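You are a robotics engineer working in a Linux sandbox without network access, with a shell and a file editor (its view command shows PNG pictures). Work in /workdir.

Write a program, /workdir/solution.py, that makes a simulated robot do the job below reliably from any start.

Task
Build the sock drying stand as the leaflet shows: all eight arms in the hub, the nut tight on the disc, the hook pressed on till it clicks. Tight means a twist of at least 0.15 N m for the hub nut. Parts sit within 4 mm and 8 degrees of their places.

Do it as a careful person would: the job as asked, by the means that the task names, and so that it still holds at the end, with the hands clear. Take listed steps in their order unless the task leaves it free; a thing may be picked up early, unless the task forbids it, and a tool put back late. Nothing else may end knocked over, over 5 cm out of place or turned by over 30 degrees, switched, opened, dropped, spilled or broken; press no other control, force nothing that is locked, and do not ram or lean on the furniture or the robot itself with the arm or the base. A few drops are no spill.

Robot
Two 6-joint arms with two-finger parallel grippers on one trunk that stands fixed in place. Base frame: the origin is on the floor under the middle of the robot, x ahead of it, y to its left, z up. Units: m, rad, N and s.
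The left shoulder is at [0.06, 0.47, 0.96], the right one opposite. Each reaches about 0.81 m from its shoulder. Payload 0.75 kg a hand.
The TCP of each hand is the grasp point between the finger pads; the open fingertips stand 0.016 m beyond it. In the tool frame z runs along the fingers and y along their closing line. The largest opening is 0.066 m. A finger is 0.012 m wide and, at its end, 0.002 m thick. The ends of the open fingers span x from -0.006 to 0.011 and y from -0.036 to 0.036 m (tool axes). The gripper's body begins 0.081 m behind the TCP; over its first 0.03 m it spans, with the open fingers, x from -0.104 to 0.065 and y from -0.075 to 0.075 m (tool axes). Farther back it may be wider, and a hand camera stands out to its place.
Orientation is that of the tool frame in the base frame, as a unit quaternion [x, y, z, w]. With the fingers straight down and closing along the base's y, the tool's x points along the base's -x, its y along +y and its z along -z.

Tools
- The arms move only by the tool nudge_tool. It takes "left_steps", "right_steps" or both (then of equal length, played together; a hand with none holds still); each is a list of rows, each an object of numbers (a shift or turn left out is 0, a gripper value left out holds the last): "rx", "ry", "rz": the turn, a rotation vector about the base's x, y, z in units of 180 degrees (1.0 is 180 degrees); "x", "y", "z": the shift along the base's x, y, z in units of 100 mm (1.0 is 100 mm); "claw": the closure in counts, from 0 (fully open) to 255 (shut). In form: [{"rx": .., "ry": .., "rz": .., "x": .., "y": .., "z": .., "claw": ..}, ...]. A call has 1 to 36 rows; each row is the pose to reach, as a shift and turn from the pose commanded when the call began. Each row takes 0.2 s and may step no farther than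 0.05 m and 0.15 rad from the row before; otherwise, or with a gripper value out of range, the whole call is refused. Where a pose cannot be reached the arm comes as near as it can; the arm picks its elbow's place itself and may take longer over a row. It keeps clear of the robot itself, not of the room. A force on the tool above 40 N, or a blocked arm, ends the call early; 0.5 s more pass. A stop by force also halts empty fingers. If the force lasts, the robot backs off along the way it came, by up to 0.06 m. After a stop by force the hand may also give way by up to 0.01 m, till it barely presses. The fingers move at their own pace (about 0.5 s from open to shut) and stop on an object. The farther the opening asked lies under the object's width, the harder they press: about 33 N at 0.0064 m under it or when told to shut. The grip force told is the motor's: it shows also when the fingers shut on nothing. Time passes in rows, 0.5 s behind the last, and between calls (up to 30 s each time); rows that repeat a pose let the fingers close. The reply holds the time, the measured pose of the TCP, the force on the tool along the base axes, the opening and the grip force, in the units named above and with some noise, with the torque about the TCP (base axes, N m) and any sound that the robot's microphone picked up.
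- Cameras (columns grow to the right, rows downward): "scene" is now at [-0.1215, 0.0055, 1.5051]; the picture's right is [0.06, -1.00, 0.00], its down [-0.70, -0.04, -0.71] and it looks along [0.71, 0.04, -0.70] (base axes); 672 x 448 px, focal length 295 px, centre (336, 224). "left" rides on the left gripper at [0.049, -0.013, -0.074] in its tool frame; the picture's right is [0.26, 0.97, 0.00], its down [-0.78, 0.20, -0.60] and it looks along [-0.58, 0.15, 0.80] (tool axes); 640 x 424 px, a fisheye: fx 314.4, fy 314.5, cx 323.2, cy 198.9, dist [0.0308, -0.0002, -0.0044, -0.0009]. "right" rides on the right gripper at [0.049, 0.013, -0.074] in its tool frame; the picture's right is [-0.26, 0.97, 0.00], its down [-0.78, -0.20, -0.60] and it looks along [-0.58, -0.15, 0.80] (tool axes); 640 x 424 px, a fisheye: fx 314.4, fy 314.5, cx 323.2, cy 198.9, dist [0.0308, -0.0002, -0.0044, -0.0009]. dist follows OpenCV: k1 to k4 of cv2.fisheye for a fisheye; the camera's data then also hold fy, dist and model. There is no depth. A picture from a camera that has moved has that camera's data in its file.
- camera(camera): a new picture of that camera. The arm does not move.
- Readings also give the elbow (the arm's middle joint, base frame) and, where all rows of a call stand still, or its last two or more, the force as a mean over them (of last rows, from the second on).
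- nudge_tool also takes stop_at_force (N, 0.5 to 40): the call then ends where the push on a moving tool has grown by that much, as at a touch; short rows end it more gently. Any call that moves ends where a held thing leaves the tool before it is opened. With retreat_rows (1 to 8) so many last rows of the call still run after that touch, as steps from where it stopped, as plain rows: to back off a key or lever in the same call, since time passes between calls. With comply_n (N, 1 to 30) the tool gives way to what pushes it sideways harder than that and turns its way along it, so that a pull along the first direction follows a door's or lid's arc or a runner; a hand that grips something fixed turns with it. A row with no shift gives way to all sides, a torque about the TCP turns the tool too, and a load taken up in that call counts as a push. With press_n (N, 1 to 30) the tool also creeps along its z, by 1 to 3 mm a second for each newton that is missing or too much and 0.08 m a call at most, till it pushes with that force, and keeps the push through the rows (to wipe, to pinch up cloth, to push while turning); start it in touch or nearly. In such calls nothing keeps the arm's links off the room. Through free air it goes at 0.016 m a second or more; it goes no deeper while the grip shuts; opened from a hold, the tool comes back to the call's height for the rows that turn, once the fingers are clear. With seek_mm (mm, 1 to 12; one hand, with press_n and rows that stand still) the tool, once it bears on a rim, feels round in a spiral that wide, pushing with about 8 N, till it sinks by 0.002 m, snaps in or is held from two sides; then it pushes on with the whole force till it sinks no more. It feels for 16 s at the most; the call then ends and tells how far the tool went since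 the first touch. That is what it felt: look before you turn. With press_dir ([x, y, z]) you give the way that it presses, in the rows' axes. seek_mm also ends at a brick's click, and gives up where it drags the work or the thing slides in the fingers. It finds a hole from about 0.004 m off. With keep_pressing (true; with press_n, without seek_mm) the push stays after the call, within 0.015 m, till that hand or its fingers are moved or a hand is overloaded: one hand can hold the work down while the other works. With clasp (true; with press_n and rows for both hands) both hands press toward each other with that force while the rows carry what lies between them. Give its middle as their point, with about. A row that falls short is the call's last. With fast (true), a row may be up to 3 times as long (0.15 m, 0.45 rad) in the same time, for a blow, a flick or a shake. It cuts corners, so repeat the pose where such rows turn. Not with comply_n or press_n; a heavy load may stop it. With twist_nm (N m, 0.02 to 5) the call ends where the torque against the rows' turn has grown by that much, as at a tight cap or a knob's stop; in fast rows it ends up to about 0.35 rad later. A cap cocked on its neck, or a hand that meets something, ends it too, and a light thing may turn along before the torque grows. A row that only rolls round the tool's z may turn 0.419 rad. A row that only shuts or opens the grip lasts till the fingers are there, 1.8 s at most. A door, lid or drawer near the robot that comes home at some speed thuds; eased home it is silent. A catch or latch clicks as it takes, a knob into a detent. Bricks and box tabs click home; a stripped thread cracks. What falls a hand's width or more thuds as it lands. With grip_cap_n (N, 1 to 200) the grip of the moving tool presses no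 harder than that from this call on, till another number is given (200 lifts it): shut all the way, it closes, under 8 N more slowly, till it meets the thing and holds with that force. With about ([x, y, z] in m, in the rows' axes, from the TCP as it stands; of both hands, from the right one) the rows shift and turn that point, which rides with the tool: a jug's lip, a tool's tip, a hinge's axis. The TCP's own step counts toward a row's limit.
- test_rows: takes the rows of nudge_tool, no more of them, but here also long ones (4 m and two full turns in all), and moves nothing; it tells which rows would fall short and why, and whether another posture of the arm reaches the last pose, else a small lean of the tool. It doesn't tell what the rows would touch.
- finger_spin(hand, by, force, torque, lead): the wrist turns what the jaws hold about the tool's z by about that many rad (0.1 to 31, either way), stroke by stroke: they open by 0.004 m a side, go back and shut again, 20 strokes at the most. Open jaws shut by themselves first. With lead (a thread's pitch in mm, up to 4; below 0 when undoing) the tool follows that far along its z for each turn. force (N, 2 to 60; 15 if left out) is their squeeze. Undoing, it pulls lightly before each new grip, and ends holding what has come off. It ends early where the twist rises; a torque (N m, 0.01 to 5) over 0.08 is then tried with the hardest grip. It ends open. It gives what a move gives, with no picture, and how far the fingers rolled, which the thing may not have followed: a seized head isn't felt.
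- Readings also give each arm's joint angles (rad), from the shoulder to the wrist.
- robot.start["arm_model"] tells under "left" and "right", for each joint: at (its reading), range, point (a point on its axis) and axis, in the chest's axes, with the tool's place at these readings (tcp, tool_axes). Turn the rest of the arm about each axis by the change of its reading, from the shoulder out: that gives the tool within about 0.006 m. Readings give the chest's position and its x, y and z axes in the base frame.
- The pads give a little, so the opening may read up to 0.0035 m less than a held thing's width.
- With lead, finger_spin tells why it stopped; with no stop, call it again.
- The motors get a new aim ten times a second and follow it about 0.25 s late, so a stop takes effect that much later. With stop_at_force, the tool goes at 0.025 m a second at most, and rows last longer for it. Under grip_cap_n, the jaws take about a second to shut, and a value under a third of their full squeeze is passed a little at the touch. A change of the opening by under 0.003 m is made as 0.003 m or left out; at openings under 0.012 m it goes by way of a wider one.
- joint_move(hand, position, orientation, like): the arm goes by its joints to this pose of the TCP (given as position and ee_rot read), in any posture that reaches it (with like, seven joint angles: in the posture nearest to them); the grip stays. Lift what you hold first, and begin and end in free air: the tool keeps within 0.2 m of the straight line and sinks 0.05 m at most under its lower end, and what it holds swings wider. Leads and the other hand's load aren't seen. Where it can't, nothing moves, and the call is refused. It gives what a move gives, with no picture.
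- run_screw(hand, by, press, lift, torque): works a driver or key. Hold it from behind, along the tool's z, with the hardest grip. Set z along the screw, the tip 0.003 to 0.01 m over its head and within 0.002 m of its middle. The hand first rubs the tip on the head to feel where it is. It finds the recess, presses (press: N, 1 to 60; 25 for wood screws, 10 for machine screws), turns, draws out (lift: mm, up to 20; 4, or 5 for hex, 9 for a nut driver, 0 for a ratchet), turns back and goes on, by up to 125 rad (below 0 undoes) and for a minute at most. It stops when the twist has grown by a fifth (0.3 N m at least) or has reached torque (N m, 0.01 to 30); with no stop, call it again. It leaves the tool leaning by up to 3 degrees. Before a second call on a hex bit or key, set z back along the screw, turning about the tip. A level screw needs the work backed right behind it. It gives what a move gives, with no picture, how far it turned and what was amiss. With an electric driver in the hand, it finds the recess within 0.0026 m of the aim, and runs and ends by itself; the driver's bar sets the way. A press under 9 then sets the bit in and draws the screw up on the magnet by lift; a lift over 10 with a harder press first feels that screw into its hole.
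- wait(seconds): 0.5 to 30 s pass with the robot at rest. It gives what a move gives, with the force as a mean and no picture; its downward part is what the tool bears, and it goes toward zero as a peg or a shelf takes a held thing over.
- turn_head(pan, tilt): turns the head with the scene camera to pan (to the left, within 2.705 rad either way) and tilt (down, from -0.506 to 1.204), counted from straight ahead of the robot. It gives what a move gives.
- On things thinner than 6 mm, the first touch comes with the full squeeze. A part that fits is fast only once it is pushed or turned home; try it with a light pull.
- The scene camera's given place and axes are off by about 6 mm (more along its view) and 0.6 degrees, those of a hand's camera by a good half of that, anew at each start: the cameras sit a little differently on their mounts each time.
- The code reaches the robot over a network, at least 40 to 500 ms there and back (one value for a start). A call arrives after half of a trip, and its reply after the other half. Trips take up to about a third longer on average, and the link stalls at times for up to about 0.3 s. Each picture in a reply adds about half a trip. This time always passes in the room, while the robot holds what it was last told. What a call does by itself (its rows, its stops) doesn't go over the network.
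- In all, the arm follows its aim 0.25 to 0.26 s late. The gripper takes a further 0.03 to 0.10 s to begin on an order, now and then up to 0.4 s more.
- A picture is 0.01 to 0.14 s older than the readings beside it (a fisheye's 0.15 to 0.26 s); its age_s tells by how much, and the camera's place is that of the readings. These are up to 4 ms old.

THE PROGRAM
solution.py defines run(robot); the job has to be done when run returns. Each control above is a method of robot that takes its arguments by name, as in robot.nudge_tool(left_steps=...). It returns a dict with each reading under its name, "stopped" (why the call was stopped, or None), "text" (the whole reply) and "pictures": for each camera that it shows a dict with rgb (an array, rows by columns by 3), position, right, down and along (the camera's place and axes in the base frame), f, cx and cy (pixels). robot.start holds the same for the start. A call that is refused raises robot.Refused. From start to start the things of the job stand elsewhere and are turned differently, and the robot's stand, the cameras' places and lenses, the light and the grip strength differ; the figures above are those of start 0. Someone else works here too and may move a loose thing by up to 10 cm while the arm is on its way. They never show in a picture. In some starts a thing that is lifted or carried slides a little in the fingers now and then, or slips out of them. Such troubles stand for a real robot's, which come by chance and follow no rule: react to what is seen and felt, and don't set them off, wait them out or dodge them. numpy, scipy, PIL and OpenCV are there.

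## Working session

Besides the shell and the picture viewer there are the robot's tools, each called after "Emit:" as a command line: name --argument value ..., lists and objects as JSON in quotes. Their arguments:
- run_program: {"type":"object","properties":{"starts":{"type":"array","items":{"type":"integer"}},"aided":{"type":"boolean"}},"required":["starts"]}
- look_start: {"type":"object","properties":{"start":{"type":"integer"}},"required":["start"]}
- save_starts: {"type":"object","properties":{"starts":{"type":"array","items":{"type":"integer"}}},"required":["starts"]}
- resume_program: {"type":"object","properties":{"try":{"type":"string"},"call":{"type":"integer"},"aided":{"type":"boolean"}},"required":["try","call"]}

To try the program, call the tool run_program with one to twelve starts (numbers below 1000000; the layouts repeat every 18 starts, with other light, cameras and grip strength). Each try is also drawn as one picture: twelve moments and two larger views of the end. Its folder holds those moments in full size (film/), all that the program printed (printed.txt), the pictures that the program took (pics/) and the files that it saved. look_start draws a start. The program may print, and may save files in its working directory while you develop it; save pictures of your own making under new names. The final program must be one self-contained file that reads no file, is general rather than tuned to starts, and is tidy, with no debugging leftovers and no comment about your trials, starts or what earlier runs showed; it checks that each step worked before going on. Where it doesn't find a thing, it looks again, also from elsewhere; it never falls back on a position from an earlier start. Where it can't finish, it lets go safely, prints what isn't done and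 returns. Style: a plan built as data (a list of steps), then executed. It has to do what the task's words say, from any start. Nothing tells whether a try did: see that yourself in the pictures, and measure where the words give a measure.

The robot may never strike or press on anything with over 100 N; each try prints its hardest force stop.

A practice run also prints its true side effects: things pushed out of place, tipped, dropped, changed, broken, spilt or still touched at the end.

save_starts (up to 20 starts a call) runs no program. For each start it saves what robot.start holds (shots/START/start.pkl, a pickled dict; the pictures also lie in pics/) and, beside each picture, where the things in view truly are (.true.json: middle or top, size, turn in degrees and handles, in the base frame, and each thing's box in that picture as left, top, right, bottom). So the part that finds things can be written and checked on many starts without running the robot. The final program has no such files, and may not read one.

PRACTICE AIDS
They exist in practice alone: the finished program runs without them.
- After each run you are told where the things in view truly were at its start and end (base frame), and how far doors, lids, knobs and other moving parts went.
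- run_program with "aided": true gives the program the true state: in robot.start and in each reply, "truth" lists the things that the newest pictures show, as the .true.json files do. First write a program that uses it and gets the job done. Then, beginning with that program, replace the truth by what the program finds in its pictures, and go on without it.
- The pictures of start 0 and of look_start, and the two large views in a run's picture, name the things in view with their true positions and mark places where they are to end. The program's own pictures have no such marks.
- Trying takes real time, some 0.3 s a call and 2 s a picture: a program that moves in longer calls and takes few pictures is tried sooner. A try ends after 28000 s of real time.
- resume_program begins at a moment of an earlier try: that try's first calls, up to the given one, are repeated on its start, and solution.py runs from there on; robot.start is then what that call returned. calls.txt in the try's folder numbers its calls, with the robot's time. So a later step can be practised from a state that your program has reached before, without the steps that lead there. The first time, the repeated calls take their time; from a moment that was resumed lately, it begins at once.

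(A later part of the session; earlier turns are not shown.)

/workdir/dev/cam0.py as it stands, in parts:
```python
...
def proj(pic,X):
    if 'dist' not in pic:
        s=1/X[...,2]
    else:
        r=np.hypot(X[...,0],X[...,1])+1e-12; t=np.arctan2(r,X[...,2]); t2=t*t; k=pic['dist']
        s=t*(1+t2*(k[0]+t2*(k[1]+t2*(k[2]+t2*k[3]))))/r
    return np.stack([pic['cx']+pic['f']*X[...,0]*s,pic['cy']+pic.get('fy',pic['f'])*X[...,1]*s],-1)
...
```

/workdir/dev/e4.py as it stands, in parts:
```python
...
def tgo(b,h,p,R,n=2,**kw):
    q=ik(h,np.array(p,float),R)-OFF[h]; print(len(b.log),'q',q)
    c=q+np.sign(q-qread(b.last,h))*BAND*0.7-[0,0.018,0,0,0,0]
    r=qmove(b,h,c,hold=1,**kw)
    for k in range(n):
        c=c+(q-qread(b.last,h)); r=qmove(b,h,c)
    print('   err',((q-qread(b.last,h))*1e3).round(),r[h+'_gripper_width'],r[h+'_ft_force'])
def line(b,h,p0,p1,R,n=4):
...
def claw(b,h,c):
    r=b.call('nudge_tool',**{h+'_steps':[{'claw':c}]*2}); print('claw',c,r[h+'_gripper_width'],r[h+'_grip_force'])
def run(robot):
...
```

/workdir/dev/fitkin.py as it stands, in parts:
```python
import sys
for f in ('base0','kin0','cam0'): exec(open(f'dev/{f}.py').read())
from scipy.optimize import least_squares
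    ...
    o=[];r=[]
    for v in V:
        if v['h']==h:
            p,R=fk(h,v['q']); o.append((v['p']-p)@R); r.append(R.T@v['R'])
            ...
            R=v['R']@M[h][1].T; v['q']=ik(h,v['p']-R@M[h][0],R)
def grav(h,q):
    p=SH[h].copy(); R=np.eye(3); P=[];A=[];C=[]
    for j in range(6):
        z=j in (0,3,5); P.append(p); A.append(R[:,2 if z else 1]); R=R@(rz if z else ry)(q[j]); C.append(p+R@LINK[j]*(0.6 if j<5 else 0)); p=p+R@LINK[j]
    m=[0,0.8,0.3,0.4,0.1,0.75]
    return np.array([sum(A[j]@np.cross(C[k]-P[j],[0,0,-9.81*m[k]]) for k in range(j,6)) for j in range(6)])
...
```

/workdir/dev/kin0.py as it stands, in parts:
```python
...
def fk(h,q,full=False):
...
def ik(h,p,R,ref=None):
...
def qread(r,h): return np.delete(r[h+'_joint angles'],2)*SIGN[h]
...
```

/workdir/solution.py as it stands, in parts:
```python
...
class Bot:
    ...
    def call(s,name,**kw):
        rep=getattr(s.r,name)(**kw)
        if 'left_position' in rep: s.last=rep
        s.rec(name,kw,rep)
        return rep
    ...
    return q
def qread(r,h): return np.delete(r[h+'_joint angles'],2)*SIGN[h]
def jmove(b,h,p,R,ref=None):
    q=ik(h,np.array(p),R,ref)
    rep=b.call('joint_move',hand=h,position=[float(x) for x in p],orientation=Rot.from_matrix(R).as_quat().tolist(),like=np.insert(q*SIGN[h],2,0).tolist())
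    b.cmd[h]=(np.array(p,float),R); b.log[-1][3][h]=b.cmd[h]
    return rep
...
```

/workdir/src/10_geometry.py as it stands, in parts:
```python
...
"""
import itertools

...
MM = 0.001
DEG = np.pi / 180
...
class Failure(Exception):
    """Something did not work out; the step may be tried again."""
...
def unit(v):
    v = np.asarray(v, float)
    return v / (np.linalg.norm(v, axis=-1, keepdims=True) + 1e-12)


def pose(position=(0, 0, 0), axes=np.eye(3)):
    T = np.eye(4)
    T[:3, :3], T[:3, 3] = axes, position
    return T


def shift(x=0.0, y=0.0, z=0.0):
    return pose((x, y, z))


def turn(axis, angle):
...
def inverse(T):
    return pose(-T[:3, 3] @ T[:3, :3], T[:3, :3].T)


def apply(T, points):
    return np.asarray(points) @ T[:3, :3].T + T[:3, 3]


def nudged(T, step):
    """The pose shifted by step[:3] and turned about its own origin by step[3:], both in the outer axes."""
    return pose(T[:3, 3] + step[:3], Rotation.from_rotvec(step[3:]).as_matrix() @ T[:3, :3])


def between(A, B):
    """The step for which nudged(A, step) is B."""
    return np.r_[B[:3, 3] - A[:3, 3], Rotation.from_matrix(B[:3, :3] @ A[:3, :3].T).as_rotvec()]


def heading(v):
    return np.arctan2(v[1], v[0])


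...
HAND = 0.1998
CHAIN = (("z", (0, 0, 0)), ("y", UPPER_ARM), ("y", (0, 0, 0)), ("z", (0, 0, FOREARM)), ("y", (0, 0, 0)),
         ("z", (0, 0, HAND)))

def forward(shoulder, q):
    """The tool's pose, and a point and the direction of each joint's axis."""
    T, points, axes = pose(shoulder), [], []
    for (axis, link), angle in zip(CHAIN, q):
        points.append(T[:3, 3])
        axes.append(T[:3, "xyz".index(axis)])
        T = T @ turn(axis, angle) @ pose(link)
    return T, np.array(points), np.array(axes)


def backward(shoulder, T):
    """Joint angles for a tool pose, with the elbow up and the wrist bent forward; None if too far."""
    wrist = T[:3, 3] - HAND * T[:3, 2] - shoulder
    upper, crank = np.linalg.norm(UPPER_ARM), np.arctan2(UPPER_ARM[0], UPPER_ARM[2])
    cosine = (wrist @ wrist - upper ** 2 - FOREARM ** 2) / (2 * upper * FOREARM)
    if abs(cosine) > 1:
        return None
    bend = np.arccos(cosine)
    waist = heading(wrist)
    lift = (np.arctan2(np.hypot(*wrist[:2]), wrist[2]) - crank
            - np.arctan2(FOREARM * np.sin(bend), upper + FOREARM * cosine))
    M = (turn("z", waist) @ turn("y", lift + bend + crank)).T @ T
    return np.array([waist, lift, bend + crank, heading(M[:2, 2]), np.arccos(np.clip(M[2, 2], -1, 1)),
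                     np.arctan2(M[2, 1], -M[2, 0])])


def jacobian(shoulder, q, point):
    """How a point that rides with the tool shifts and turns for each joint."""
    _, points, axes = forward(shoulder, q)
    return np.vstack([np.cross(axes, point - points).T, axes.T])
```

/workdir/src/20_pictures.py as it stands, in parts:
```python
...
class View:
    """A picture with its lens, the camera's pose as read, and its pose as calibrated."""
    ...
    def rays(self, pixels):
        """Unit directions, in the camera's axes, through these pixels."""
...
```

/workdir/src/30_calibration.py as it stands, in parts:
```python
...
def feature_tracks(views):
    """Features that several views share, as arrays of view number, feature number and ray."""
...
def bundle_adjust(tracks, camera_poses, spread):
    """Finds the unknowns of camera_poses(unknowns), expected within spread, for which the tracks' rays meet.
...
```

View /tmp/m.png

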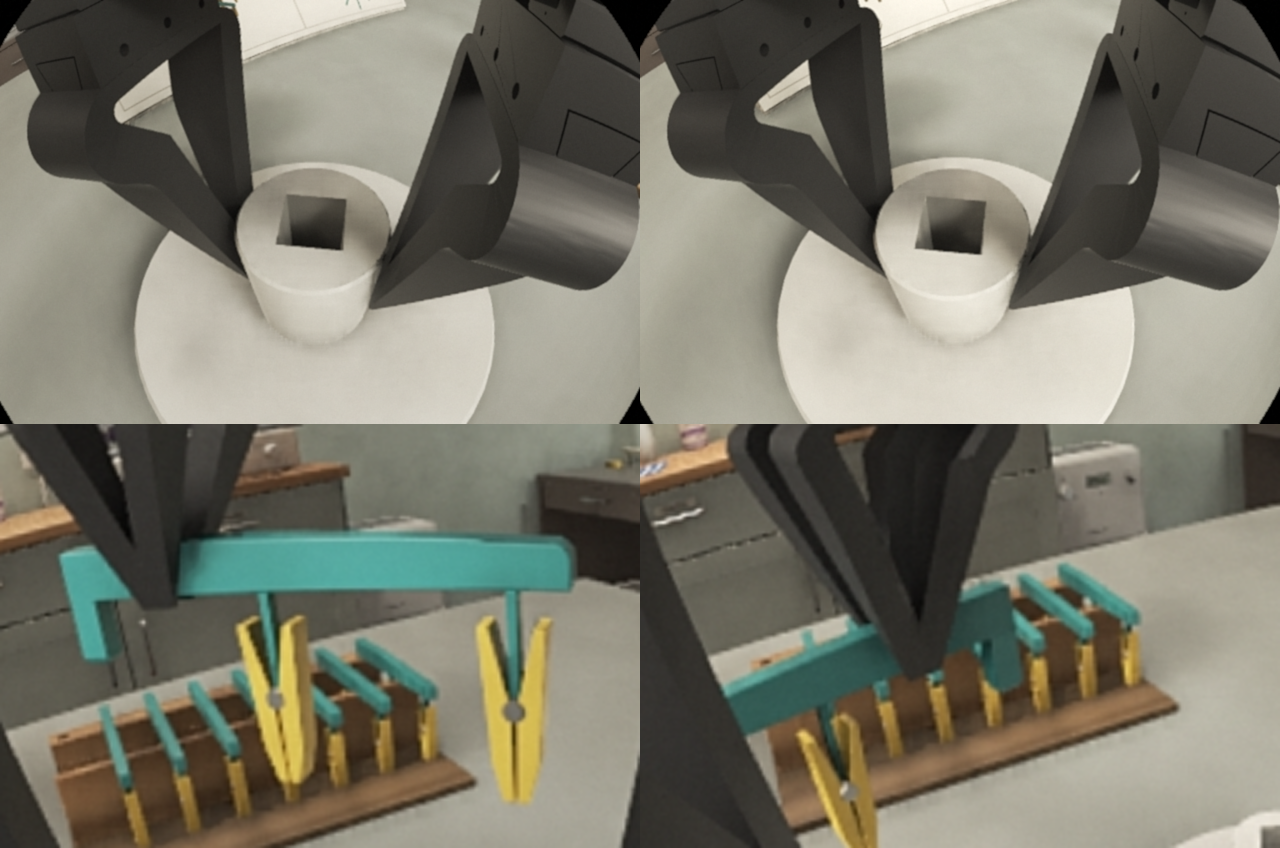

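```bash
cd /workdir && cat > /tmp/a.py <<'EOF'
for f in ('base0','kin0','cam0'): exec(open(f'dev/{f}.py').read())
src=open('dev/fitkin.py').read(); exec(src[src.index('def grav'):src.index("for v in V:\n    if v['h']!='scene': v['g']")])
f=lambda v,k='%6.1f':' '.join(k%x for x in v)
L=pickle.load(open('runs/005_start17/log.pkl','rb'))
for h in ('right','left'):
    D=[]; prev=None
    for i,(n,kw,r,c) in enumerate(L):
        if n=='nudge_tool' and h+'_steps' in kw and i>116:
            q=qread(r,h); qc=ik(h,*c[h],q); p,R,J=fk(h,q,True); F=np.array(r[h+'_ft_force']); M=np.array(r[h+'_wrist_torque'])
            if prev is not None: D.append((q-prev,qc-q,J.T@np.r_[F,M-np.cross(R[:,2]*0.2,F)],grav(h,q),J.T@np.r_[F,M],np.r_[J[:3,:3].T@F,J[3:,3:].T@M],q))
            prev=q
    D=np.array(D)
    for j in range(6):
        m=abs(D[:,0,j])>0.06; A=np.c_[np.sign(D[m,0,j]),np.ones(m.sum()),D[m,3,j]]
        x=np.linalg.lstsq(A,D[m,1,j]*1e3,rcond=1e-4)[0]
        s=f'{h[0]} q{j+1} band,bias,grav {f(x)} res {np.std(A@x-D[m,1,j]*1e3):.1f}  g {D[m,3,j].mean():.1f}'
        for k in (2,4,5):
            y=np.linalg.lstsq(A[:,:2],D[m,k,j],rcond=None)[0]; s+=f' | {f(y,"%5.2f")} r {np.std(A[:,:2]@y-D[m,k,j]):.2f}'
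        print(s)
EOF
python3 /tmp/a.py
```

```text
r q1 band,bias,grav    4.5    0.3    0.0 res 2.5  g 0.0 | -0.23  0.06 r 0.21 | -0.34  0.10 r 0.53 | -0.41  0.11 r 0.55
r q2 band,bias,grav   12.3    6.6   -3.5 res 4.8  g 6.5 | -1.24  0.17 r 0.36 |  0.50  0.50 r 0.66 |  0.52  0.49 r 0.68
r q3 band,bias,grav    7.8   11.4   -5.2 res 8.5  g 3.9 | -0.83 -0.01 r 0.26 | -2.63  0.30 r 0.67 | -2.65  0.29 r 0.70
r q4 band,bias,grav    2.3    0.6  -12.1 res 2.3  g 0.0 | -0.05  0.00 r 0.03 |  0.05  0.02 r 0.22 | -0.05  0.00 r 0.03
r q5 band,bias,grav    0.6   -1.8   -5.4 res 4.7  g 0.1 | -0.10  0.01 r 0.03 |  0.60  0.21 r 1.83 | -0.10  0.01 r 0.03
r q6 band,bias,grav    5.6    1.3    0.0 res 3.5  g 0.0 | -0.08  0.00 r 0.03 | -0.08  0.00 r 0.03 | -0.08  0.00 r 0.03
l q1 band,bias,grav    4.2    0.1    0.0 res 3.4  g 0.0 | -0.16 -0.00 r 0.22 | -0.30  0.09 r 0.54 | -0.38  0.08 r 0.54
l q2 band,bias,grav   13.3    4.9   -3.2 res 5.7  g 6.5 | -1.27  0.25 r 0.45 |  0.34  0.49 r 0.83 |  0.36  0.49 r 0.87
l q3 band,bias,grav    9.2   15.0   -6.7 res 10.7  g 3.7 | -0.87  0.14 r 0.32 | -2.51  0.31 r 0.85 | -2.55  0.31 r 0.87
l q4 band,bias,grav    3.1   -0.3  -15.8 res 3.2  g -0.1 | -0.05  0.01 r 0.05 |  0.03  0.00 r 0.26 | -0.05  0.01 r 0.05
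l q5 band,bias,grav    1.8   -0.4   -2.3 res 6.8  g 0.1 | -0.07 -0.00 r 0.06 |  0.96  0.23 r 1.56 | -0.07 -0.00 r 0.06
l q6 band,bias,grav    7.6   -2.0    0.0 res 5.4  g 0.0 | -0.08 -0.01 r 0.05 | -0.08 -0.01 r 0.05 | -0.08 -0.01 r 0.05
```

```bash
cd /workdir && cat > /tmp/a.py <<'EOF'
for f in ('base0','kin0','cam0'): exec(open(f'dev/{f}.py').read())
L=pickle.load(open('runs/006_start17/log.pkl','rb'))
Mp=np.array([0.0484,0.0122,-0.0746])+[-0.0045,0.0005,0.0035]; MR=Rot.from_rotvec([0.004,0.004,-0.001]).as_matrix()@Rot.from_quat([-0.1926,-0.2499,0.7523,0.5784]).as_matrix()
S=[(16,6,2),(-40,25,20),(-62,17,14)]
out=[]
for i in (5,9,11,13):
    pic=L[i][2]['pictures']['right']; w=L[i-1][2]['right_gripper_width']; print(w)
    im=(255*(pic['rgb']/255)**0.6).astype(np.uint8).copy()
    for s in (1,-1):
        R=[np.array([[x,s*(w*500+y),z] for x,y in ((-a,0),(a,0),(a,t),(-a,t))])*1e-3 for z,a,t in S]
        segs=[(r[k],r[k-1]) for r in R for k in range(4)]+[(a[k],b[k]) for a,b in zip(R,R[1:]) for k in range(4)]
        for a,b in segs:
            uv=proj(pic,(np.linspace(a,b,12)-Mp)@MR); cv2.polylines(im,[(uv*16).astype(np.int32)],False,(255,0,0),1,cv2.LINE_AA,4)
    out.append(im)
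cv2.imwrite('/tmp/m.png',np.vstack([np.hstack(out[:2]),np.hstack(out[2:])])[...,::-1])
EOF
python3 /tmp/a.py
```

```text
0.0659
0.033
0.016
0.0
```

View /tmp/m.png

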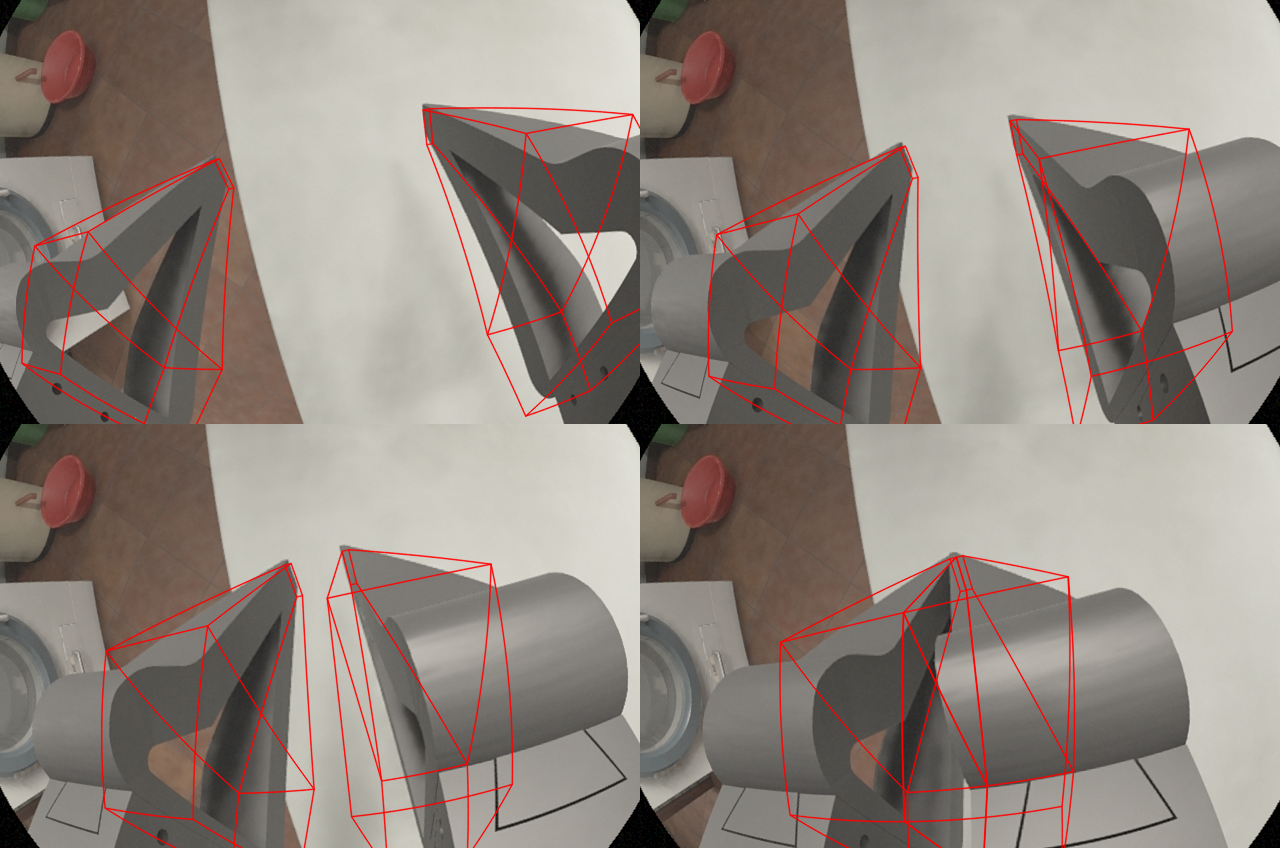

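```bash
cd /workdir && cat > /tmp/a.py <<'EOF'
for f in ('base0','kin0','cam0'): exec(open(f'dev/{f}.py').read())
np.set_printoptions(precision=1)
L=pickle.load(open('runs/006_start17/log.pkl','rb'))
Mp=np.array([0.0484,0.0122,-0.0746])+[-0.0045,0.0005,0.0035]; MR=Rot.from_rotvec([0.004,0.004,-0.001]).as_matrix()@Rot.from_quat([-0.1926,-0.2499,0.7523,0.5784]).as_matrix()
pic=L[9][2]['pictures']['right']
def at(uv,y): d=MR@rays(pic,uv); return (Mp+d*(y-Mp[1])/d[1])*1e3
for uv in [(262,143),(272,178),(259,290),(252,400),(180,238),(140,243),(100,275),(85,330),(95,380),(110,420)]: print(uv,at(uv,-0.0165))
def tri(obs):
    A=np.zeros((3,3));b=np.zeros(3)
    for uv,s,w in obs:
        d=MR@rays(pic,uv)*[1,s,1]; o=Mp*[1,s,1]-[0,w/2,0]; M=np.eye(3)-np.outer(d,d); A+=M;b+=M@o
    return np.linalg.solve(A,b)*1e3
print('outer notch',tri([((560,148),1,0.033),((497,163),1,0.016),((428,174),1,0),((126,239),-1,0),((95,246),-1,0.016)]))
print('outer bulge top',tri([((612,138),1,0.033),((556,148),1,0.016),((482,164),1,0),((90,247),-1,0),((58,256),-1,0.016)]))
print('outer bulge end',tri([((620,291),1,0.016),((546,321),1,0),((80,355),-1,0),((48,346),-1,0.016)]))
print('tip',tri([((423,104),1,0.066),((369,116),1,0.033),((340,122),1,0.016),((216,156),-1,0.066),((262,143),-1,0.033),((288,137),-1,0.016)]))
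EOF
python3 /tmp/a.py
```

```text
(262, 143) [  7.9 -16.5  14.3]
(272, 178) [ -2.8 -16.5  10.5]
(259, 290) [ -8.3 -16.5 -28.1]
(252, 400) [-12.5 -16.5 -52.6]
(180, 238) [ 19.2 -16.5 -39. ]
(140, 243) [ 25.  -16.5 -46. ]
(100, 275) [ 27.6 -16.5 -53.7]
(85, 330) [ 26.1 -16.5 -59.8]
(95, 380) [ 22.6 -16.5 -63.7]
(110, 420) [ 19.  -16.5 -66.8]
outer notch [ 25.5  18.4 -45.3]
outer bulge top [ 27.5  23.3 -48.1]
outer bulge end [ 20.3  25.  -60.2]
tip [ 7.8  0.1 14.8]
```

```bash
cd /workdir
cat > src/15_shapes.py <<'EOF'
# ---------------------------------------------------------------- shapes (drawn in mm, kept in m)

class Shape:
    """Convex solids, and samples of the edges that a camera may see of them.

    An edge sample is a point, a direction and a radius. With a radius it stands for the outline of a round
    body about that point, to the left or the right by its sign."""

    def __init__(self, hulls=(), edges=np.zeros((0, 7))):
        self.hulls, self.edges = list(hulls), edges

    def __add__(self, other):
        return Shape(self.hulls + other.hulls, np.vstack([self.edges, other.edges]))

    def at(self, T):
        edges = np.c_[apply(T, self.edges[:, :3]), self.edges[:, 3:6] @ T[:3, :3].T, self.edges[:, 6]]
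        return Shape([apply(T, hull) for hull in self.hulls], edges)

    @functools.cached_property
    def faces(self):
        planes = [np.unique(ConvexHull(hull).equations.round(6), axis=0) for hull in self.hulls]
        return np.vstack(planes), np.cumsum([0] + [len(p) for p in planes[:-1]])

    @functools.cached_property
    def ball(self):
        corners = np.vstack(self.hulls)
        centre = (corners.min(0) + corners.max(0)) / 2
        return centre, np.linalg.norm(corners - centre, axis=1).max()

    @functools.cached_property
    def cloud(self):
        """Corners and points along the edges, some millimetres apart."""
        points = np.vstack(self.hulls + [self.edges[:, :3]])
        return points[np.unique(np.round(points / (5 * MM)), axis=0, return_index=True)[1]]

    def distance(self, points):
        """How far outside the solids the points are, at the least."""
        planes, first = self.faces
        return np.maximum.reduceat(points @ planes[:, :3].T + planes[:, 3], first, 1).min(1)

    def blocks(self, points, eye, margin):
        """Which of the lines from the eye to the points pass through the solids, grown by the margin."""
        planes, first = self.faces
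        start = planes[:, :3] @ eye + planes[:, 3] - margin
        slope = (points - eye) @ planes[:, :3].T + 1e-12
        enter = np.maximum.reduceat(np.where(slope < 0, -start / slope, 0), first, 1)
        leave = np.minimum.reduceat(np.where(slope > 0, -start / slope, 1), first, 1)
        return np.any((enter > 0) & (enter < np.minimum(leave, 1)), 1)


def joined(shapes):
    return sum(shapes, Shape())


def line(points, radius=0.0, spacing=2.03):
    """The edge along a row of points; with a radius, the two outlines of a rod along them."""
    points = np.asarray(points, float)
    steps = np.diff(points, axis=0)
    run = np.r_[0, np.cumsum(np.linalg.norm(steps, axis=1))]
    count = max(2, int(run[-1] / spacing))
    where = (np.arange(count) + 0.5) * run[-1] / count
    piece = np.searchsorted(run, where) - 1
    direction = unit(steps[piece])
    samples = (points[piece] + direction * (where - run[piece])[:, None]) * MM
    sides = (radius, -radius) if radius else (0,)
    return Shape([], np.vstack([np.c_[samples, direction, np.full(count, side * MM)] for side in sides]))


def loop(points):
    return line(np.vstack([points, points[:1]]))


def circle(radius, z, corners=96):
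    angle = np.arange(corners) * 2 * np.pi / corners
    return np.c_[radius * np.cos(angle), radius * np.sin(angle), np.full(corners, z)]


def rectangle(x0, x1, y0, y1, z):
    return np.array([[x0, y0, z], [x1, y0, z], [x1, y1, z], [x0, y1, z]], float)


def prism(bottom, top):
    uprights = joined(line(pair) for pair in zip(bottom, top))
    return Shape([np.vstack([bottom, top]) * MM]) + loop(bottom) + loop(top) + uprights


def block(x0, x1, y0, y1, z0, z1):
    return prism(rectangle(x0, x1, y0, y1, z0), rectangle(x0, x1, y0, y1, z1))


def drum(radius, z0, z1):
    solid = Shape([np.vstack([circle(radius, z0, 20), circle(radius, z1, 20)]) * MM])
    return solid + loop(circle(radius, z0)) + loop(circle(radius, z1)) + line([[0, 0, z0], [0, 0, z1]], radius)


def wire(points, radius):
    ball = radius * np.vstack([np.eye(3), -np.eye(3)])
    hulls = [np.vstack([a + ball, b + ball]) * MM for a, b in zip(points, points[1:])]
    return Shape(hulls) + line(points, radius)


def hidden(points, eye, screens, margin=0.0):
    """Which points the screens hide from the eye. A screen is a shape, its pose and a margin of its own."""
    result = np.zeros(len(points), bool)
    for shape, T, own_margin in screens:
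        centre, radius = shape.ball
        offset = apply(T, centre) - eye
        along = np.clip(unit(points - eye) @ offset, 0, np.linalg.norm(points - eye, axis=1))
        near = ~result & (offset @ offset - along * (2 * unit(points - eye) @ offset - along) < (radius + 0.01) ** 2)
        if near.any():
            back = inverse(T)
            result[near] = shape.blocks(apply(back, points[near]), apply(back, eye), own_margin + margin)
    return result


def clearance(bodies, others, enough=0.03):
    """The least gap between two lists of shapes with their poses, as far as it is less than enough."""
    least = enough
    for pair in itertools.product(bodies, others):
        for (shape, T), (other, U) in (pair, pair[::-1]):
            relative = inverse(U) @ T
            centre, radius = other.ball
            if np.linalg.norm(apply(relative, shape.ball[0]) - centre) > shape.ball[1] + radius + least:
                break
            points = apply(relative, shape.cloud)
            points = points[np.linalg.norm(points - centre, axis=1) < radius + max(least, 0)]
            least = other.distance(points).min(initial=least)
    return least


FINGER = (prism(rectangle(-4, 7.5, 0, 2, 16), rectangle(-11, 20, 0, 18, -42))
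          + prism(rectangle(-11, 24, 0, 19, -42), rectangle(-13, 29, 0, 26, -52))
          + prism(rectangle(-13, 29, 0, 26, -52), rectangle(-15, 20, 0, 27, -81)))
OTHER_FINGER = FINGER.at(np.diag([1.0, -1, 1, 1]))
PALM = (block(-32, 32, -75, 75, -125, -81) + block(-104, -32, -32, 32, -150, -81)
        + block(32, 65, -32, 32, -115, -66) + block(-35, 35, -35, 35, -225, -125))
FOREARM_LINK = block(-35, 35, -35, 35, -300, 30)


def hand_bodies(tool, opening):
    return [(FINGER, tool @ shift(y=opening / 2)), (OTHER_FINGER, tool @ shift(y=-opening / 2)), (PALM, tool)]


EOF
sed -i 's/^import itertools/import functools\nimport itertools/' src/10_geometry.py
cat > dev/lib.py <<'EOF'
import glob,pickle,time,sys,json,os
for _f in sorted(glob.glob('/workdir/src/*.py')): exec(compile(open(_f).read(),_f,'exec'))
np.set_printoptions(precision=4, suppress=True, linewidth=180)
fmt=lambda v,k='%5.1f':' '.join(k%x for x in np.ravel(v))
EOF
cat > /tmp/a.py <<'EOF'
exec(open('dev/lib.py').read())
L=pickle.load(open('runs/005_start17/log.pkl','rb'))
SH={'left':np.array([0.06,0.47,0.96]),'right':np.array([0.06,-0.47,0.96])}
st=L[0][2]; M={h:inverse(pose(st[h+'_position'],Rotation.from_quat(st[h+'_ee_rot']).as_matrix()))@View(h,st['pictures'][h]).read for h in SH}
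print(M['left'][:3,3],M['right'][:3,3])
V=[]
for i,(n,kw,r,c) in enumerate(L):
    if n=='camera' and i>116:
        h=kw['camera']; v=View(h,r['pictures'][h]); V.append(v)
        if h!='scene':
            T=v.read@inverse(M[h]); v.joints=backward(SH[h],T); v.screens=[(s,U,0.001) for s,U in hand_bodies(T,0.066)[:2]]
def tool(h,q,y): 
    T=forward(SH[h],q+y[:6]+y[18:24]*np.sin(q)+y[24:30]*np.cos(q))[0]; return pose(SH[h])@nudged(np.eye(4),y[12:18])@pose(-SH[h])@T
def solve(V,base=1e-6,ecc=1e-6,tr=None):
    tr=tr or feature_tracks(V)
    def poses(x):
        out=[]
        for v in V:
            if v.camera=='scene': out.append(v.read@nudged(np.eye(4),x[:6]))
            else:
                y=x[6:36] if v.camera=='left' else x[36:]
                out.append(tool(v.camera,v.joints,y)@nudged(M[v.camera],y[6:12]))
        return out
    a=[0.02,0.02,0.02,0.04,0.04,0.04]+[0.003]*3+[0.006]*3+[0.003*base]*3+[0.01*base]*3+[0.01*ecc]*12
    return bundle_adjust(tr,poses,np.array([0.008]*3+[0.01]*3+a*2))
def show(x,n):
    print('inl',int(n.sum()),'scene',fmt(x[:6]*1e3,'%.0f'))
    for y in (x[6:36],x[36:]): print('   ',' | '.join(fmt(y[k:k+6]*1e3,'%.1f') for k in range(0,30,6) if abs(y[k:k+6]).max()>1e-5))
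def cmp(x,x0):
    for h,s,sl in (('left',1,slice(6,36)),('right',-1,slice(36,66))):
        d=[]
        for p in ([0.4,0.05*s,0.96],[0.55,0.3*s,0.77],[0.3,0.3*s,0.77]):
            q=backward(SH[h],pose(p,np.diag([-1,1,-1]))); d.append(between(tool(h,q,x0[sl]),tool(h,q,x[sl])))
        print('      ',h,' | '.join(fmt(e[:3]*1e3,'%.1f') for e in d),'mrad',fmt(d[0][3:]*1e3,'%.1f'))
t=time.time(); tr=feature_tracks(V); print(time.time()-t,len(tr[0]))
x0,n=solve(V,tr=tr); show(x0,n); print(time.time()-t)
x,n=solve(V,base=1,tr=tr); show(x,n); cmp(x,x0)
x,n=solve(V,ecc=1,tr=tr); show(x,n); cmp(x,x0)
pickle.dump(x0,open('/tmp/x17.pkl','wb'))
for k in range(3):
    t=time.time(); x,n=solve(V[k:90:3]+V[90:93]); show(x,n); cmp(x,x0); print(time.time()-t)
EOF
python3 /tmp/a.py
```

```text
[ 0.0482 -0.0129 -0.0745] [ 0.0485  0.0121 -0.0746]
25.925006866455078 21595
inl 17824 scene 7 6 11 7 -7 -8
    31.9 -10.7 2.5 -59.7 41.3 14.6 | -0.9 1.8 -2.4 7.3 -1.4 0.0
    -2.3 -6.2 1.8 39.3 -24.8 -39.1 | -3.8 0.1 4.2 3.3 2.9 -1.1
33.90573072433472
inl 17898 scene 3 4 12 1 1 -5
    16.0 1.0 -0.9 -59.4 40.3 12.4 | -0.4 0.6 -2.3 5.5 -0.4 0.2 | 4.6 4.5 -0.6 -9.3 0.2 4.0
    -7.2 -1.7 -0.5 39.4 -25.5 -37.2 | -4.5 1.1 3.9 4.3 4.3 -1.3 | -4.3 -1.5 0.9 0.1 3.7 -1.8
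       left 0.4 -0.1 -2.0 | 1.9 -2.7 -4.2 | 2.3 0.3 -1.9 mrad -3.4 4.7 -9.6
       right -1.0 -3.4 -2.0 | -3.7 -4.8 -2.6 | -3.5 -2.9 -1.0 mrad -1.0 4.7 -8.7
inl 17855 scene 7 6 12 7 -7 -8
    33.3 -19.9 2.3 -54.5 42.2 14.7 | -0.9 1.4 -2.7 6.7 -1.2 0.1 | 0.6 0.3 1.0 0.2 -0.6 -1.0 | -1.8 8.8 2.8 -6.3 -0.3 -0.9
    -6.4 -6.8 1.6 32.7 -22.7 -39.5 | -4.0 0.3 3.9 3.5 3.3 -1.1 | 2.3 -2.3 0.9 -0.4 -1.9 -0.9 | 4.1 -0.4 2.7 7.2 -1.2 0.8
       left -0.6 0.2 0.6 | -0.2 -0.4 1.2 | 0.5 -0.6 0.4 mrad -0.5 0.9 -0.5
       right -0.5 -0.2 0.6 | -0.1 0.4 1.0 | 0.6 0.7 0.7 mrad 0.3 0.4 0.9
inl 5951 scene 4 4 11 5 -4 -9
    32.0 -12.9 2.9 -59.9 44.1 14.9 | -0.7 1.5 -2.8 6.8 -0.1 0.1
    -1.1 -7.2 4.3 40.4 -26.2 -37.3 | -4.0 -0.2 3.4 3.6 3.7 -1.0
       left -0.4 0.5 1.1 | -0.3 0.1 1.1 | -0.3 0.2 0.6 mrad 0.6 0.7 -0.4
       right -0.8 0.4 -0.2 | -0.7 0.6 -0.1 | -0.8 -0.0 -0.1 mrad 0.6 1.0 -0.7
7.318726062774658
inl 7845 scene 5 5 11 7 -5 -10
    31.1 -11.5 2.1 -59.7 42.7 12.7 | -0.7 1.5 -3.1 6.9 -2.1 0.0
    -2.0 -5.7 -1.0 38.7 -22.1 -39.8 | -3.5 0.6 3.6 3.8 1.6 -1.2
       left -0.4 -0.1 0.6 | -0.1 -0.4 0.5 | -0.1 -0.2 0.3 mrad 0.2 0.1 1.1
       right -0.1 0.0 0.6 | 0.3 0.2 0.5 | 0.5 0.4 0.3 mrad -0.7 -0.2 1.0
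7.820835828781128
inl 6808 scene 5 6 13 6 -4 -9
    32.6 -7.9 2.4 -60.2 38.0 16.4 | -1.4 2.0 -1.5 7.2 -0.3 0.1
    -3.5 -4.3 1.8 39.4 -25.9 -38.7 | -4.3 0.2 4.9 3.4 3.8 -1.1
       left 0.7 -0.4 -1.5 | 0.3 0.2 -1.4 | 0.3 0.0 -0.8 mrad -0.9 -0.1 -0.9
       right 0.7 -0.2 -1.0 | 0.1 -0.6 -0.9 | 0.1 -0.4 -0.5 mrad -0.5 0.5 -1.7
7.679720878601074
```

```bash
cd /workdir && python3 - <<'EOF'
s=open('src/10_geometry.py').read()
s=s.replace("def forward(shoulder, q):","def forward(shoulder, q):").replace("T, points, axes = pose(shoulder), [], []","T, points, axes = shoulder, [], []")
s=s.replace("    wrist = T[:3, 3] - HAND * T[:3, 2] - shoulder\n","    T = inverse(shoulder) @ T\n    wrist = T[:3, 3] - HAND * T[:3, 2]\n")
open('src/10_geometry.py','w').write(s)
EOF
cat > src/50_robot.py <<'EOF'
# ---------------------------------------------------------------- the robot

OPEN = 0.066
STIFFNESS = np.array([50.0, 130, 130, 20, 40, 13])
FRICTION = np.array([0.2, 1.25, 0.85, 0.06, 0.1, 0.08])
DEAD_BAND = FRICTION / STIFFNESS


class Arm:
    """One arm. Joint angles and tool poses are the true ones, as far as the calibration knows them."""

    def __init__(self, rig, side):
        self.rig, self.side = rig, side
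        start = rig.readings
        model = start["arm_model"][side]
        self.sign = np.array([1 if axis == "y" else np.sign(model["axis"][0][2]) for axis, _ in CHAIN])
        self.limits = np.delete(model["range"], 2, 0) + [0.04, -0.04]
        self.limits[2, 0], self.limits[4, 0] = 0.42, 0.25
        self.shoulder_read = pose(np.round(np.add(start["chest position"], model["point"][1]), 2))
        self.mount_read = inverse(self.tool_read()) @ View(side, start["pictures"][side]).read
        self.calibrate(np.zeros(18))
        self.aim = None
        self.held = None
        self.sag_scale = np.ones(6)

    def calibrate(self, errors):
        self.offset = errors[:6]
        self.mount = nudged(self.mount_read, errors[6:12])
        self.shoulder = nudged(self.shoulder_read, errors[12:])

    def reading(self, name):
        return np.array(self.rig.readings[f"{self.side}_{name}"], float)

    def tool_read(self):
        return pose(self.reading("position"), Rotation.from_quat(self.reading("ee_rot")).as_matrix())

    def joints(self):
        """The joint angles, made finer by the reading of the tool's position."""
        q = np.delete(self.reading("joint angles"), 2) * self.sign
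        where = forward(self.shoulder_read, q)[0][:3, 3]
        J = jacobian(self.shoulder_read, q, where)[:3]
        return q + J.T @ np.linalg.solve(J @ J.T + 0.02 * np.eye(3), self.reading("position") - where) + self.offset

    def tool(self, q=None):
        return forward(self.shoulder, self.joints() if q is None else q)[0]

    def opening(self):
        return float(self.reading("gripper_width"))

    def solve(self, T):
        """Joint angles for a tool pose, or None where it is out of reach or near a singular posture."""
        q = backward(self.shoulder, T)
        return q if q is not None and self.margin(q) >= 0 else None

    def margin(self, q):
        return min(np.min(q - self.offset - self.limits[:, 0]), np.min(self.limits[:, 1] - q + self.offset))

    def sag(self, q):
        """How far each joint comes to rest from its aim under the arm's own weight."""
        T, points, _ = forward(self.shoulder, q)
        weights = ((points[2], 1.2, 2), (points[4], 3.4, 3), (apply(T, [0, 0, -0.1]), 1.5, 5))
        torque = sum(-weight * jacobian(self.shoulder, q, point)[2] * (np.arange(6) < bearers)
                     for point, weight, bearers in weights)
        return self.sag_scale * torque / STIFFNESS

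    def jump(self, q):
        """Sets the aim anew by a move of the robot's own, in free air."""
        aim = q - self.sag(q)
        T = forward(self.shoulder_read, aim - self.offset)[0]
        self.rig.call("joint_move", hand=self.side, position=T[:3, 3].tolist(),
                      orientation=Rotation.from_matrix(T[:3, :3]).as_quat().tolist(),
                      like=np.insert((aim - self.offset) * self.sign, 2, 0).tolist())
        self.aim = aim

    def play(self, aims, speed=0.18, opening=None, **options):
        """Moves the aim through these joint angles. Returns the last reply."""
        path = [self.aim]
        for aim in aims:
            lever = np.linalg.norm(jacobian(self.shoulder, aim, self.tool(aim)[:3, 3])[:3] @ (aim - path[-1]))
            start = path[-1]
            for count in itertools.count(max(1, int(lever / (0.2 * speed)))):
                piece = np.linspace(start, aim, count + 1)
                tools = [self.tool(q) for q in piece]
                steps = np.array([between(a, b) for a, b in zip(tools, tools[1:])]).reshape(-1, 2, 3)
                if np.all(np.linalg.norm(steps, axis=2) <= [0.2 * speed, 0.14]):
                    break
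            path.extend(piece[1:])
        for first in range(1, len(path), 36):
            begin = forward(self.shoulder_read, self.aim - self.offset)[0]
            steps = [between(begin, forward(self.shoulder_read, q - self.offset)[0]) for q in path[first:first + 36]]
            rows = [dict(zip(("x", "y", "z", "rx", "ry", "rz"), np.r_[s[:3] * 10, s[3:] / np.pi].tolist()))
                    for s in steps]
            if opening is not None:
                rows[0]["claw"] = round(255 * (1 - min(opening, OPEN) / OPEN))
            reply = self.rig.call("nudge_tool", **{self.side + "_steps": rows}, **options)
            self.aim = path[first + len(rows) - 1]
            if reply["stopped"] or "out of reach" in reply["text"]:
                self.aim = self.joints()
                raise Failure(reply["stopped"] or f"the {self.side} arm fell short")
        return reply

    def grip(self, opening):
        self.play([self.aim] * 2, opening=opening)


class Rig:
    """The robot: its latest readings, its two arms and its cameras."""

    def __init__(self, robot):
        self.robot, self.readings = robot, robot.start
        self.arms = {side: Arm(self, side) for side in ("left", "right")}
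        self.head_mount = np.eye(4)

    def call(self, name, **arguments):
        try:
            reply = getattr(self.robot, name)(**arguments)
        except self.robot.Refused as refusal:
            raise Failure(f"{name} was refused: {refusal}") from refusal
        if "left_position" in reply:
            self.readings = reply
        return reply

    def camera_pose(self, view):
        if view.camera == "scene":
            return view.read @ self.head_mount
        arm = self.arms[view.camera]
        return arm.tool(view.joints + arm.offset) @ arm.mount

    def look(self, camera):
        view = View(camera, self.call("camera", camera=camera)["pictures"][camera])
        for arm in self.arms.values():
            q = arm.joints()
            if arm.side == camera:
                exact = backward(arm.shoulder_read, view.read @ inverse(arm.mount_read))
                if exact is not None and np.abs(exact + arm.offset - q).max() < 0.05:
                    q = exact + arm.offset
                view.joints, view.tool = q - arm.offset, arm.tool(q)
                view.screens += [(shape, T, 0.8 * MM) for shape, T in hand_bodies(view.tool, arm.opening())[:2]]
            else:
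                view.screens += [(shape, T, 2 * MM) for shape, T in hand_bodies(arm.tool(q), arm.opening())]
        view.pose = self.camera_pose(view)
        return view

    def calibrate(self, views):
        """Finds the joints' offsets and how the arms and cameras sit, from pictures of a room at rest."""
        def camera_poses(errors):
            self.head_mount = nudged(np.eye(4), errors[:6])
            for arm, own in zip(self.arms.values(), errors[6:].reshape(2, -1)):
                arm.calibrate(own)
            return [self.camera_pose(view) for view in views]

        spread = np.repeat([8 * MM, 0.01] + [0.02, 0.04, 3 * MM, 0.006, 2 * MM, 0.005] * 2, 3)
        errors, agreeing = bundle_adjust(feature_tracks(views), camera_poses, spread)
        for view, T in zip(views, camera_poses(errors)):
            moved = T @ inverse(view.pose)
            view.screens = [(shape, moved @ U, margin) for shape, U, margin in view.screens]
            view.pose = T
        return agreeing


EOF
cat > dev/log.py <<'EOF'
import pickle, time, traceback, builtins
np.set_printoptions(precision=4, suppress=True, linewidth=200)
fmt=lambda v,k='%5.1f':' '.join(k%x for x in np.ravel(v))
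LOG=[]; TXT=[]; VIEWS=[]; DUMP={}
def dbg(*a): TXT.append(f'[{len(LOG)} v{len(VIEWS)-1}] '+' '.join(str(x) for x in a))
_call=Rig.call
def _logged(self,name,**kw):
    r=_call(self,name,**kw)
    LOG.append(dict(name=name,kw=kw,r={k:v for k,v in r.items() if k!='pictures'}))
    if r.get('truth'): DUMP['truth']=r['truth']
    ex=[l for l in r['text'].split('\n') if not l.startswith(('left_','right_','chest','head','clock','taken','stops so')) and 'allow' not in l]
    if ex: dbg('   TEXT',str(ex)[:260])
    return r
Rig.call=_logged
_look=Rig.look
def _looked(self,c):
    v=_look(self,c); v.truth=LOG[-1]['r'].get('truth'); v.call=len(LOG); v.n=len(VIEWS); v.hands=[(a.tool(),a.opening()) for a in self.arms.values()]; VIEWS.append(v); return v
Rig.look=_looked
_play=Arm.play
def _played(self,*a,**k):
    try: return _play(self,*a,**k)
    finally:
        if LOG: LOG[-1].update(side=self.side,aim=self.aim.copy(),q=self.joints(),sag=self.sag(self.joints()))
Arm.play=_played
def save():
    open('dbg.txt','w').write('\n'.join(TXT)+'\n')
    vs=[{k:x for k,x in v.__dict__.items() if k in ('camera','rgb','focal','centre','fisheye','read','pose','joints','tool','truth','call','n','hands','fits')} for v in VIEWS]
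    for v in vs: v['rgb']=cv2.imencode('.png',v['rgb'])[1].tobytes()
    pickle.dump(dict(log=LOG,views=vs,dump=DUMP),open('log.pkl','wb'))
def truth(name,i=0): return [t for t in DUMP['truth'] if t['name']==name][i]
def run(robot):
    try: experiment(robot)
    except BaseException: dbg(traceback.format_exc()); print(traceback.format_exc()[-600:])
    finally: dbg('cpu',time.process_time()); save()
EOF
cat >> dev/lib.py <<'EOF'
def load(run):
    d=pickle.load(open(glob.glob(f'/workdir/runs/{run}/log.pkl')[0],'rb')); V=[]
    for x in d['views']:
        v=View.__new__(View); v.__dict__.update(x); v.rgb=cv2.imdecode(np.frombuffer(x['rgb'],np.uint8),1); v.screens=[]
        for side,(T,w) in zip(('left','right'),v.hands):
            if side==v.camera:
                v.tool=v.pose@inverse(d['dump']['cal'][side][1]); v.screens+=[(s,U,0.0008) for s,U in hand_bodies(v.tool,w)[:2]]
            else: v.screens+=[(s,U,0.002) for s,U in hand_bodies(T,w)]
        V.append(v)
    return d['log'],V,d['dump']
def sheet(ims,cols,path='/tmp/m.png'):
    h=max(i.shape[0] for i in ims); w=max(i.shape[1] for i in ims); M=np.zeros((h*((len(ims)-1)//cols+1),w*cols,3),np.uint8)
    for k,i in enumerate(ims): M[h*(k//cols):h*(k//cols)+i.shape[0],w*(k%cols):w*(k%cols)+i.shape[1]]=i
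    cv2.imwrite(path,M[...,::-1])
EOF
cat > build.sh <<'EOF'
#!/bin/sh
cd /workdir
if [ -n "$1" ]; then cat src/*.py dev/log.py "$@" > solution.py; else cat src/*.py | grep -v '^ *dbg(' > solution.py; fi
python3 -m py_compile solution.py
EOF
chmod +x build.sh
cat > dev/calib.py <<'EOF'
DOWN=np.diag([-1.0,1,-1,1])
def attitude(az,lean=0,roll=0): return turn('z',az)@turn('y',-lean)@DOWN@turn('z',roll)
def goto(arm,T,hold=1):
    q=arm.solve(T)
    if q is None: dbg('unreachable',T[:3,3]); return False
    arm.play([q-arm.sag(q)]*(1+hold)); return True
def park(arm): return pose([0.27,np.sign(arm.shoulder[1,3])*0.62,1.08])@attitude(np.sign(arm.shoulder[1,3])*0.6)
GL=[(0.30,0.42,1.05,-20,0,0),(0.46,0.44,1.00,-60,30,0),(0.44,0.30,1.08,-10,25,30),(0.30,0.25,1.00,-40,35,-80),(0.42,0.10,1.02,-40,35,-25),
    (0.25,0.05,1.00,-90,20,-100),(0.36,0.12,0.99,0,-15,0),(0.34,0.25,1.0,80,30,110),(0.45,0.30,0.99,-30,-15,0),(0.40,0.5,1.0,-120,30,-60),(0.48,0.36,1.0,0,35,95),(0.22,0.18,1.12,-10,20,-10),(0.3,0.35,0.99,0,-25,0),(0.40,0.22,1.05,-30,10,60)]
def calibrate(rig):
    for arm in rig.arms.values():
        T=arm.tool(); T[2,3]=max(T[2,3],1.0); T[:2,3]+=0.05*unit(arm.shoulder[:2,3]-T[:2,3]); arm.jump(arm.solve(T)); goto(arm,park(arm))
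    views=[]
    for pan,tilt in ((0.35,0.75),(-0.35,0.75),(0,0.85)):
        rig.call('turn_head',pan=pan,tilt=tilt); views.append(rig.look('scene'))
    for arm in rig.arms.values():
        s=np.sign(arm.shoulder[1,3])
        for x,y,z,az,lean,roll in GL:
            if goto(arm,pose([x,s*y,z])@attitude(s*az*DEG,lean*DEG,s*roll*DEG)): views.append(rig.look(arm.side))
        goto(arm,park(arm))
    n=rig.calibrate(views); dbg('agree',n)
    DUMP['cal']={a.side:(a.offset,a.mount,a.shoulder) for a in rig.arms.values()}; DUMP['head']=rig.head_mount
    for a in rig.arms.values(): dbg(a.side,fmt(a.offset*1e3),'|',fmt(between(a.mount_read,a.mount)*1e3),'|',fmt(between(a.shoulder_read,a.shoulder)*1e3))
    return views
EOF
cat > dev/e5.py <<'EOF'
def experiment(robot):
    rig=Rig(robot); calibrate(rig); rig.look('scene'); TR=DUMP['truth']
    tr=lambda n:[t for t in TR if t['name']==n][0]
    arm=rig.arms['right']
    for n in ('hub nut','sock stand hook','sock stand hub','locking disc','square pole'):
        t=tr(n); p=np.r_[t['centre'][:2],t['foot_top_z'][1]]; az=heading(p-arm.shoulder[:3,3])
        goto(arm,pose([p[0]-0.04,p[1],0.97])@attitude(az),0)
        for roll,lean in ((0,-0.3),(0,0.15),(1.5,0),(-1.5,0)):
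            T=attitude(az+roll,lean); T[:3,3]=p-[0,0,0.01]-apply(T@arm.mount,[0,0,0.14])
            if goto(arm,T): rig.look('right')
        goto(arm,pose([p[0]-0.04,p[1],0.97])@attitude(az),0)
    goto(arm,pose([0.42,-0.2,1.0])@attitude(0.5))
    a0=arm.aim.copy(); dbg('zero rows')
    for k in range(6): arm.play([a0])
    for j in (4,2,1):
        dbg('joint',j)
        for k in list(range(1,9))+list(range(7,-9,-1))+[0]: arm.play([a0+np.eye(6)[j]*k*DEAD_BAND[j]*(0.3 if j<4 else 0.6)])
    goto(arm,park(arm))
    arm=rig.arms['left']; t=tr('sock stand foot'); p=np.r_[t['centre'][:2],t['foot_top_z'][1]]; az=heading(p-arm.shoulder[:3,3])
    for roll,lean,d in ((0,0,0.2),(0,0.2,0.14),(0.8,0.2,0.14),(-0.8,0.2,0.14)):
        T=attitude(az+roll,lean); T[:3,3]=p-[0,0,0.01]-apply(T@arm.mount,[0,0,d])
        if goto(arm,T): rig.look('left')
    G=pose(p-[0,0,0.012])@attitude(az,0.2)
    goto(arm,shift(z=0.06)@G)
    for k in range(3): arm.play([arm.aim+arm.solve(shift(z=0.06)@G)-arm.joints()])
    arm.play([arm.aim+arm.solve(G)-arm.solve(shift(z=0.06)@G)])
    for k in range(2): arm.play([arm.aim+arm.solve(G)-arm.joints()])
    arm.grip(0); rig.look('left'); G=arm.tool()
    d=unit([-0.9,0.5,0]); goal=G[:3,3]+0.09*d; f=4
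    for k in range(24):
        now=arm.tool()[:3,3]; e=(goal-now)*[1,1,0]
        if np.linalg.norm(e)<0.008: break
        W=G.copy(); W[:2,3]=(now+unit(e)*min(0.015,np.linalg.norm(e)))[:2]; q=arm.solve(W)
        arm.play([q-arm.sag(q)+jacobian(arm.shoulder,q,W[:3,3])[:3].T@(f*unit(e))/STIFFNESS]*2,speed=0.05)
        m=arm.tool()[:3,3]-now; dbg('f',f,'moved',fmt(m*1e3),'tilt',fmt(between(G,arm.tool())[3:]/DEG),'F',arm.reading('ft_force'),arm.reading('wrist_torque'),'e',fmt((arm.aim+arm.sag(q)-arm.joints())*1e3,'%.0f'),arm.opening())
        if np.linalg.norm(m)<0.006: f+=2.5
        if f>26: break
    q=arm.joints(); arm.play([q-arm.sag(q)]*2); rig.look('left'); arm.grip(OPEN); goto(arm,shift(z=0.1)@arm.tool()); goto(arm,park(arm)); rig.look('scene')
EOF
./build.sh dev/calib.py dev/e5.py
```

```text
(no output)
```

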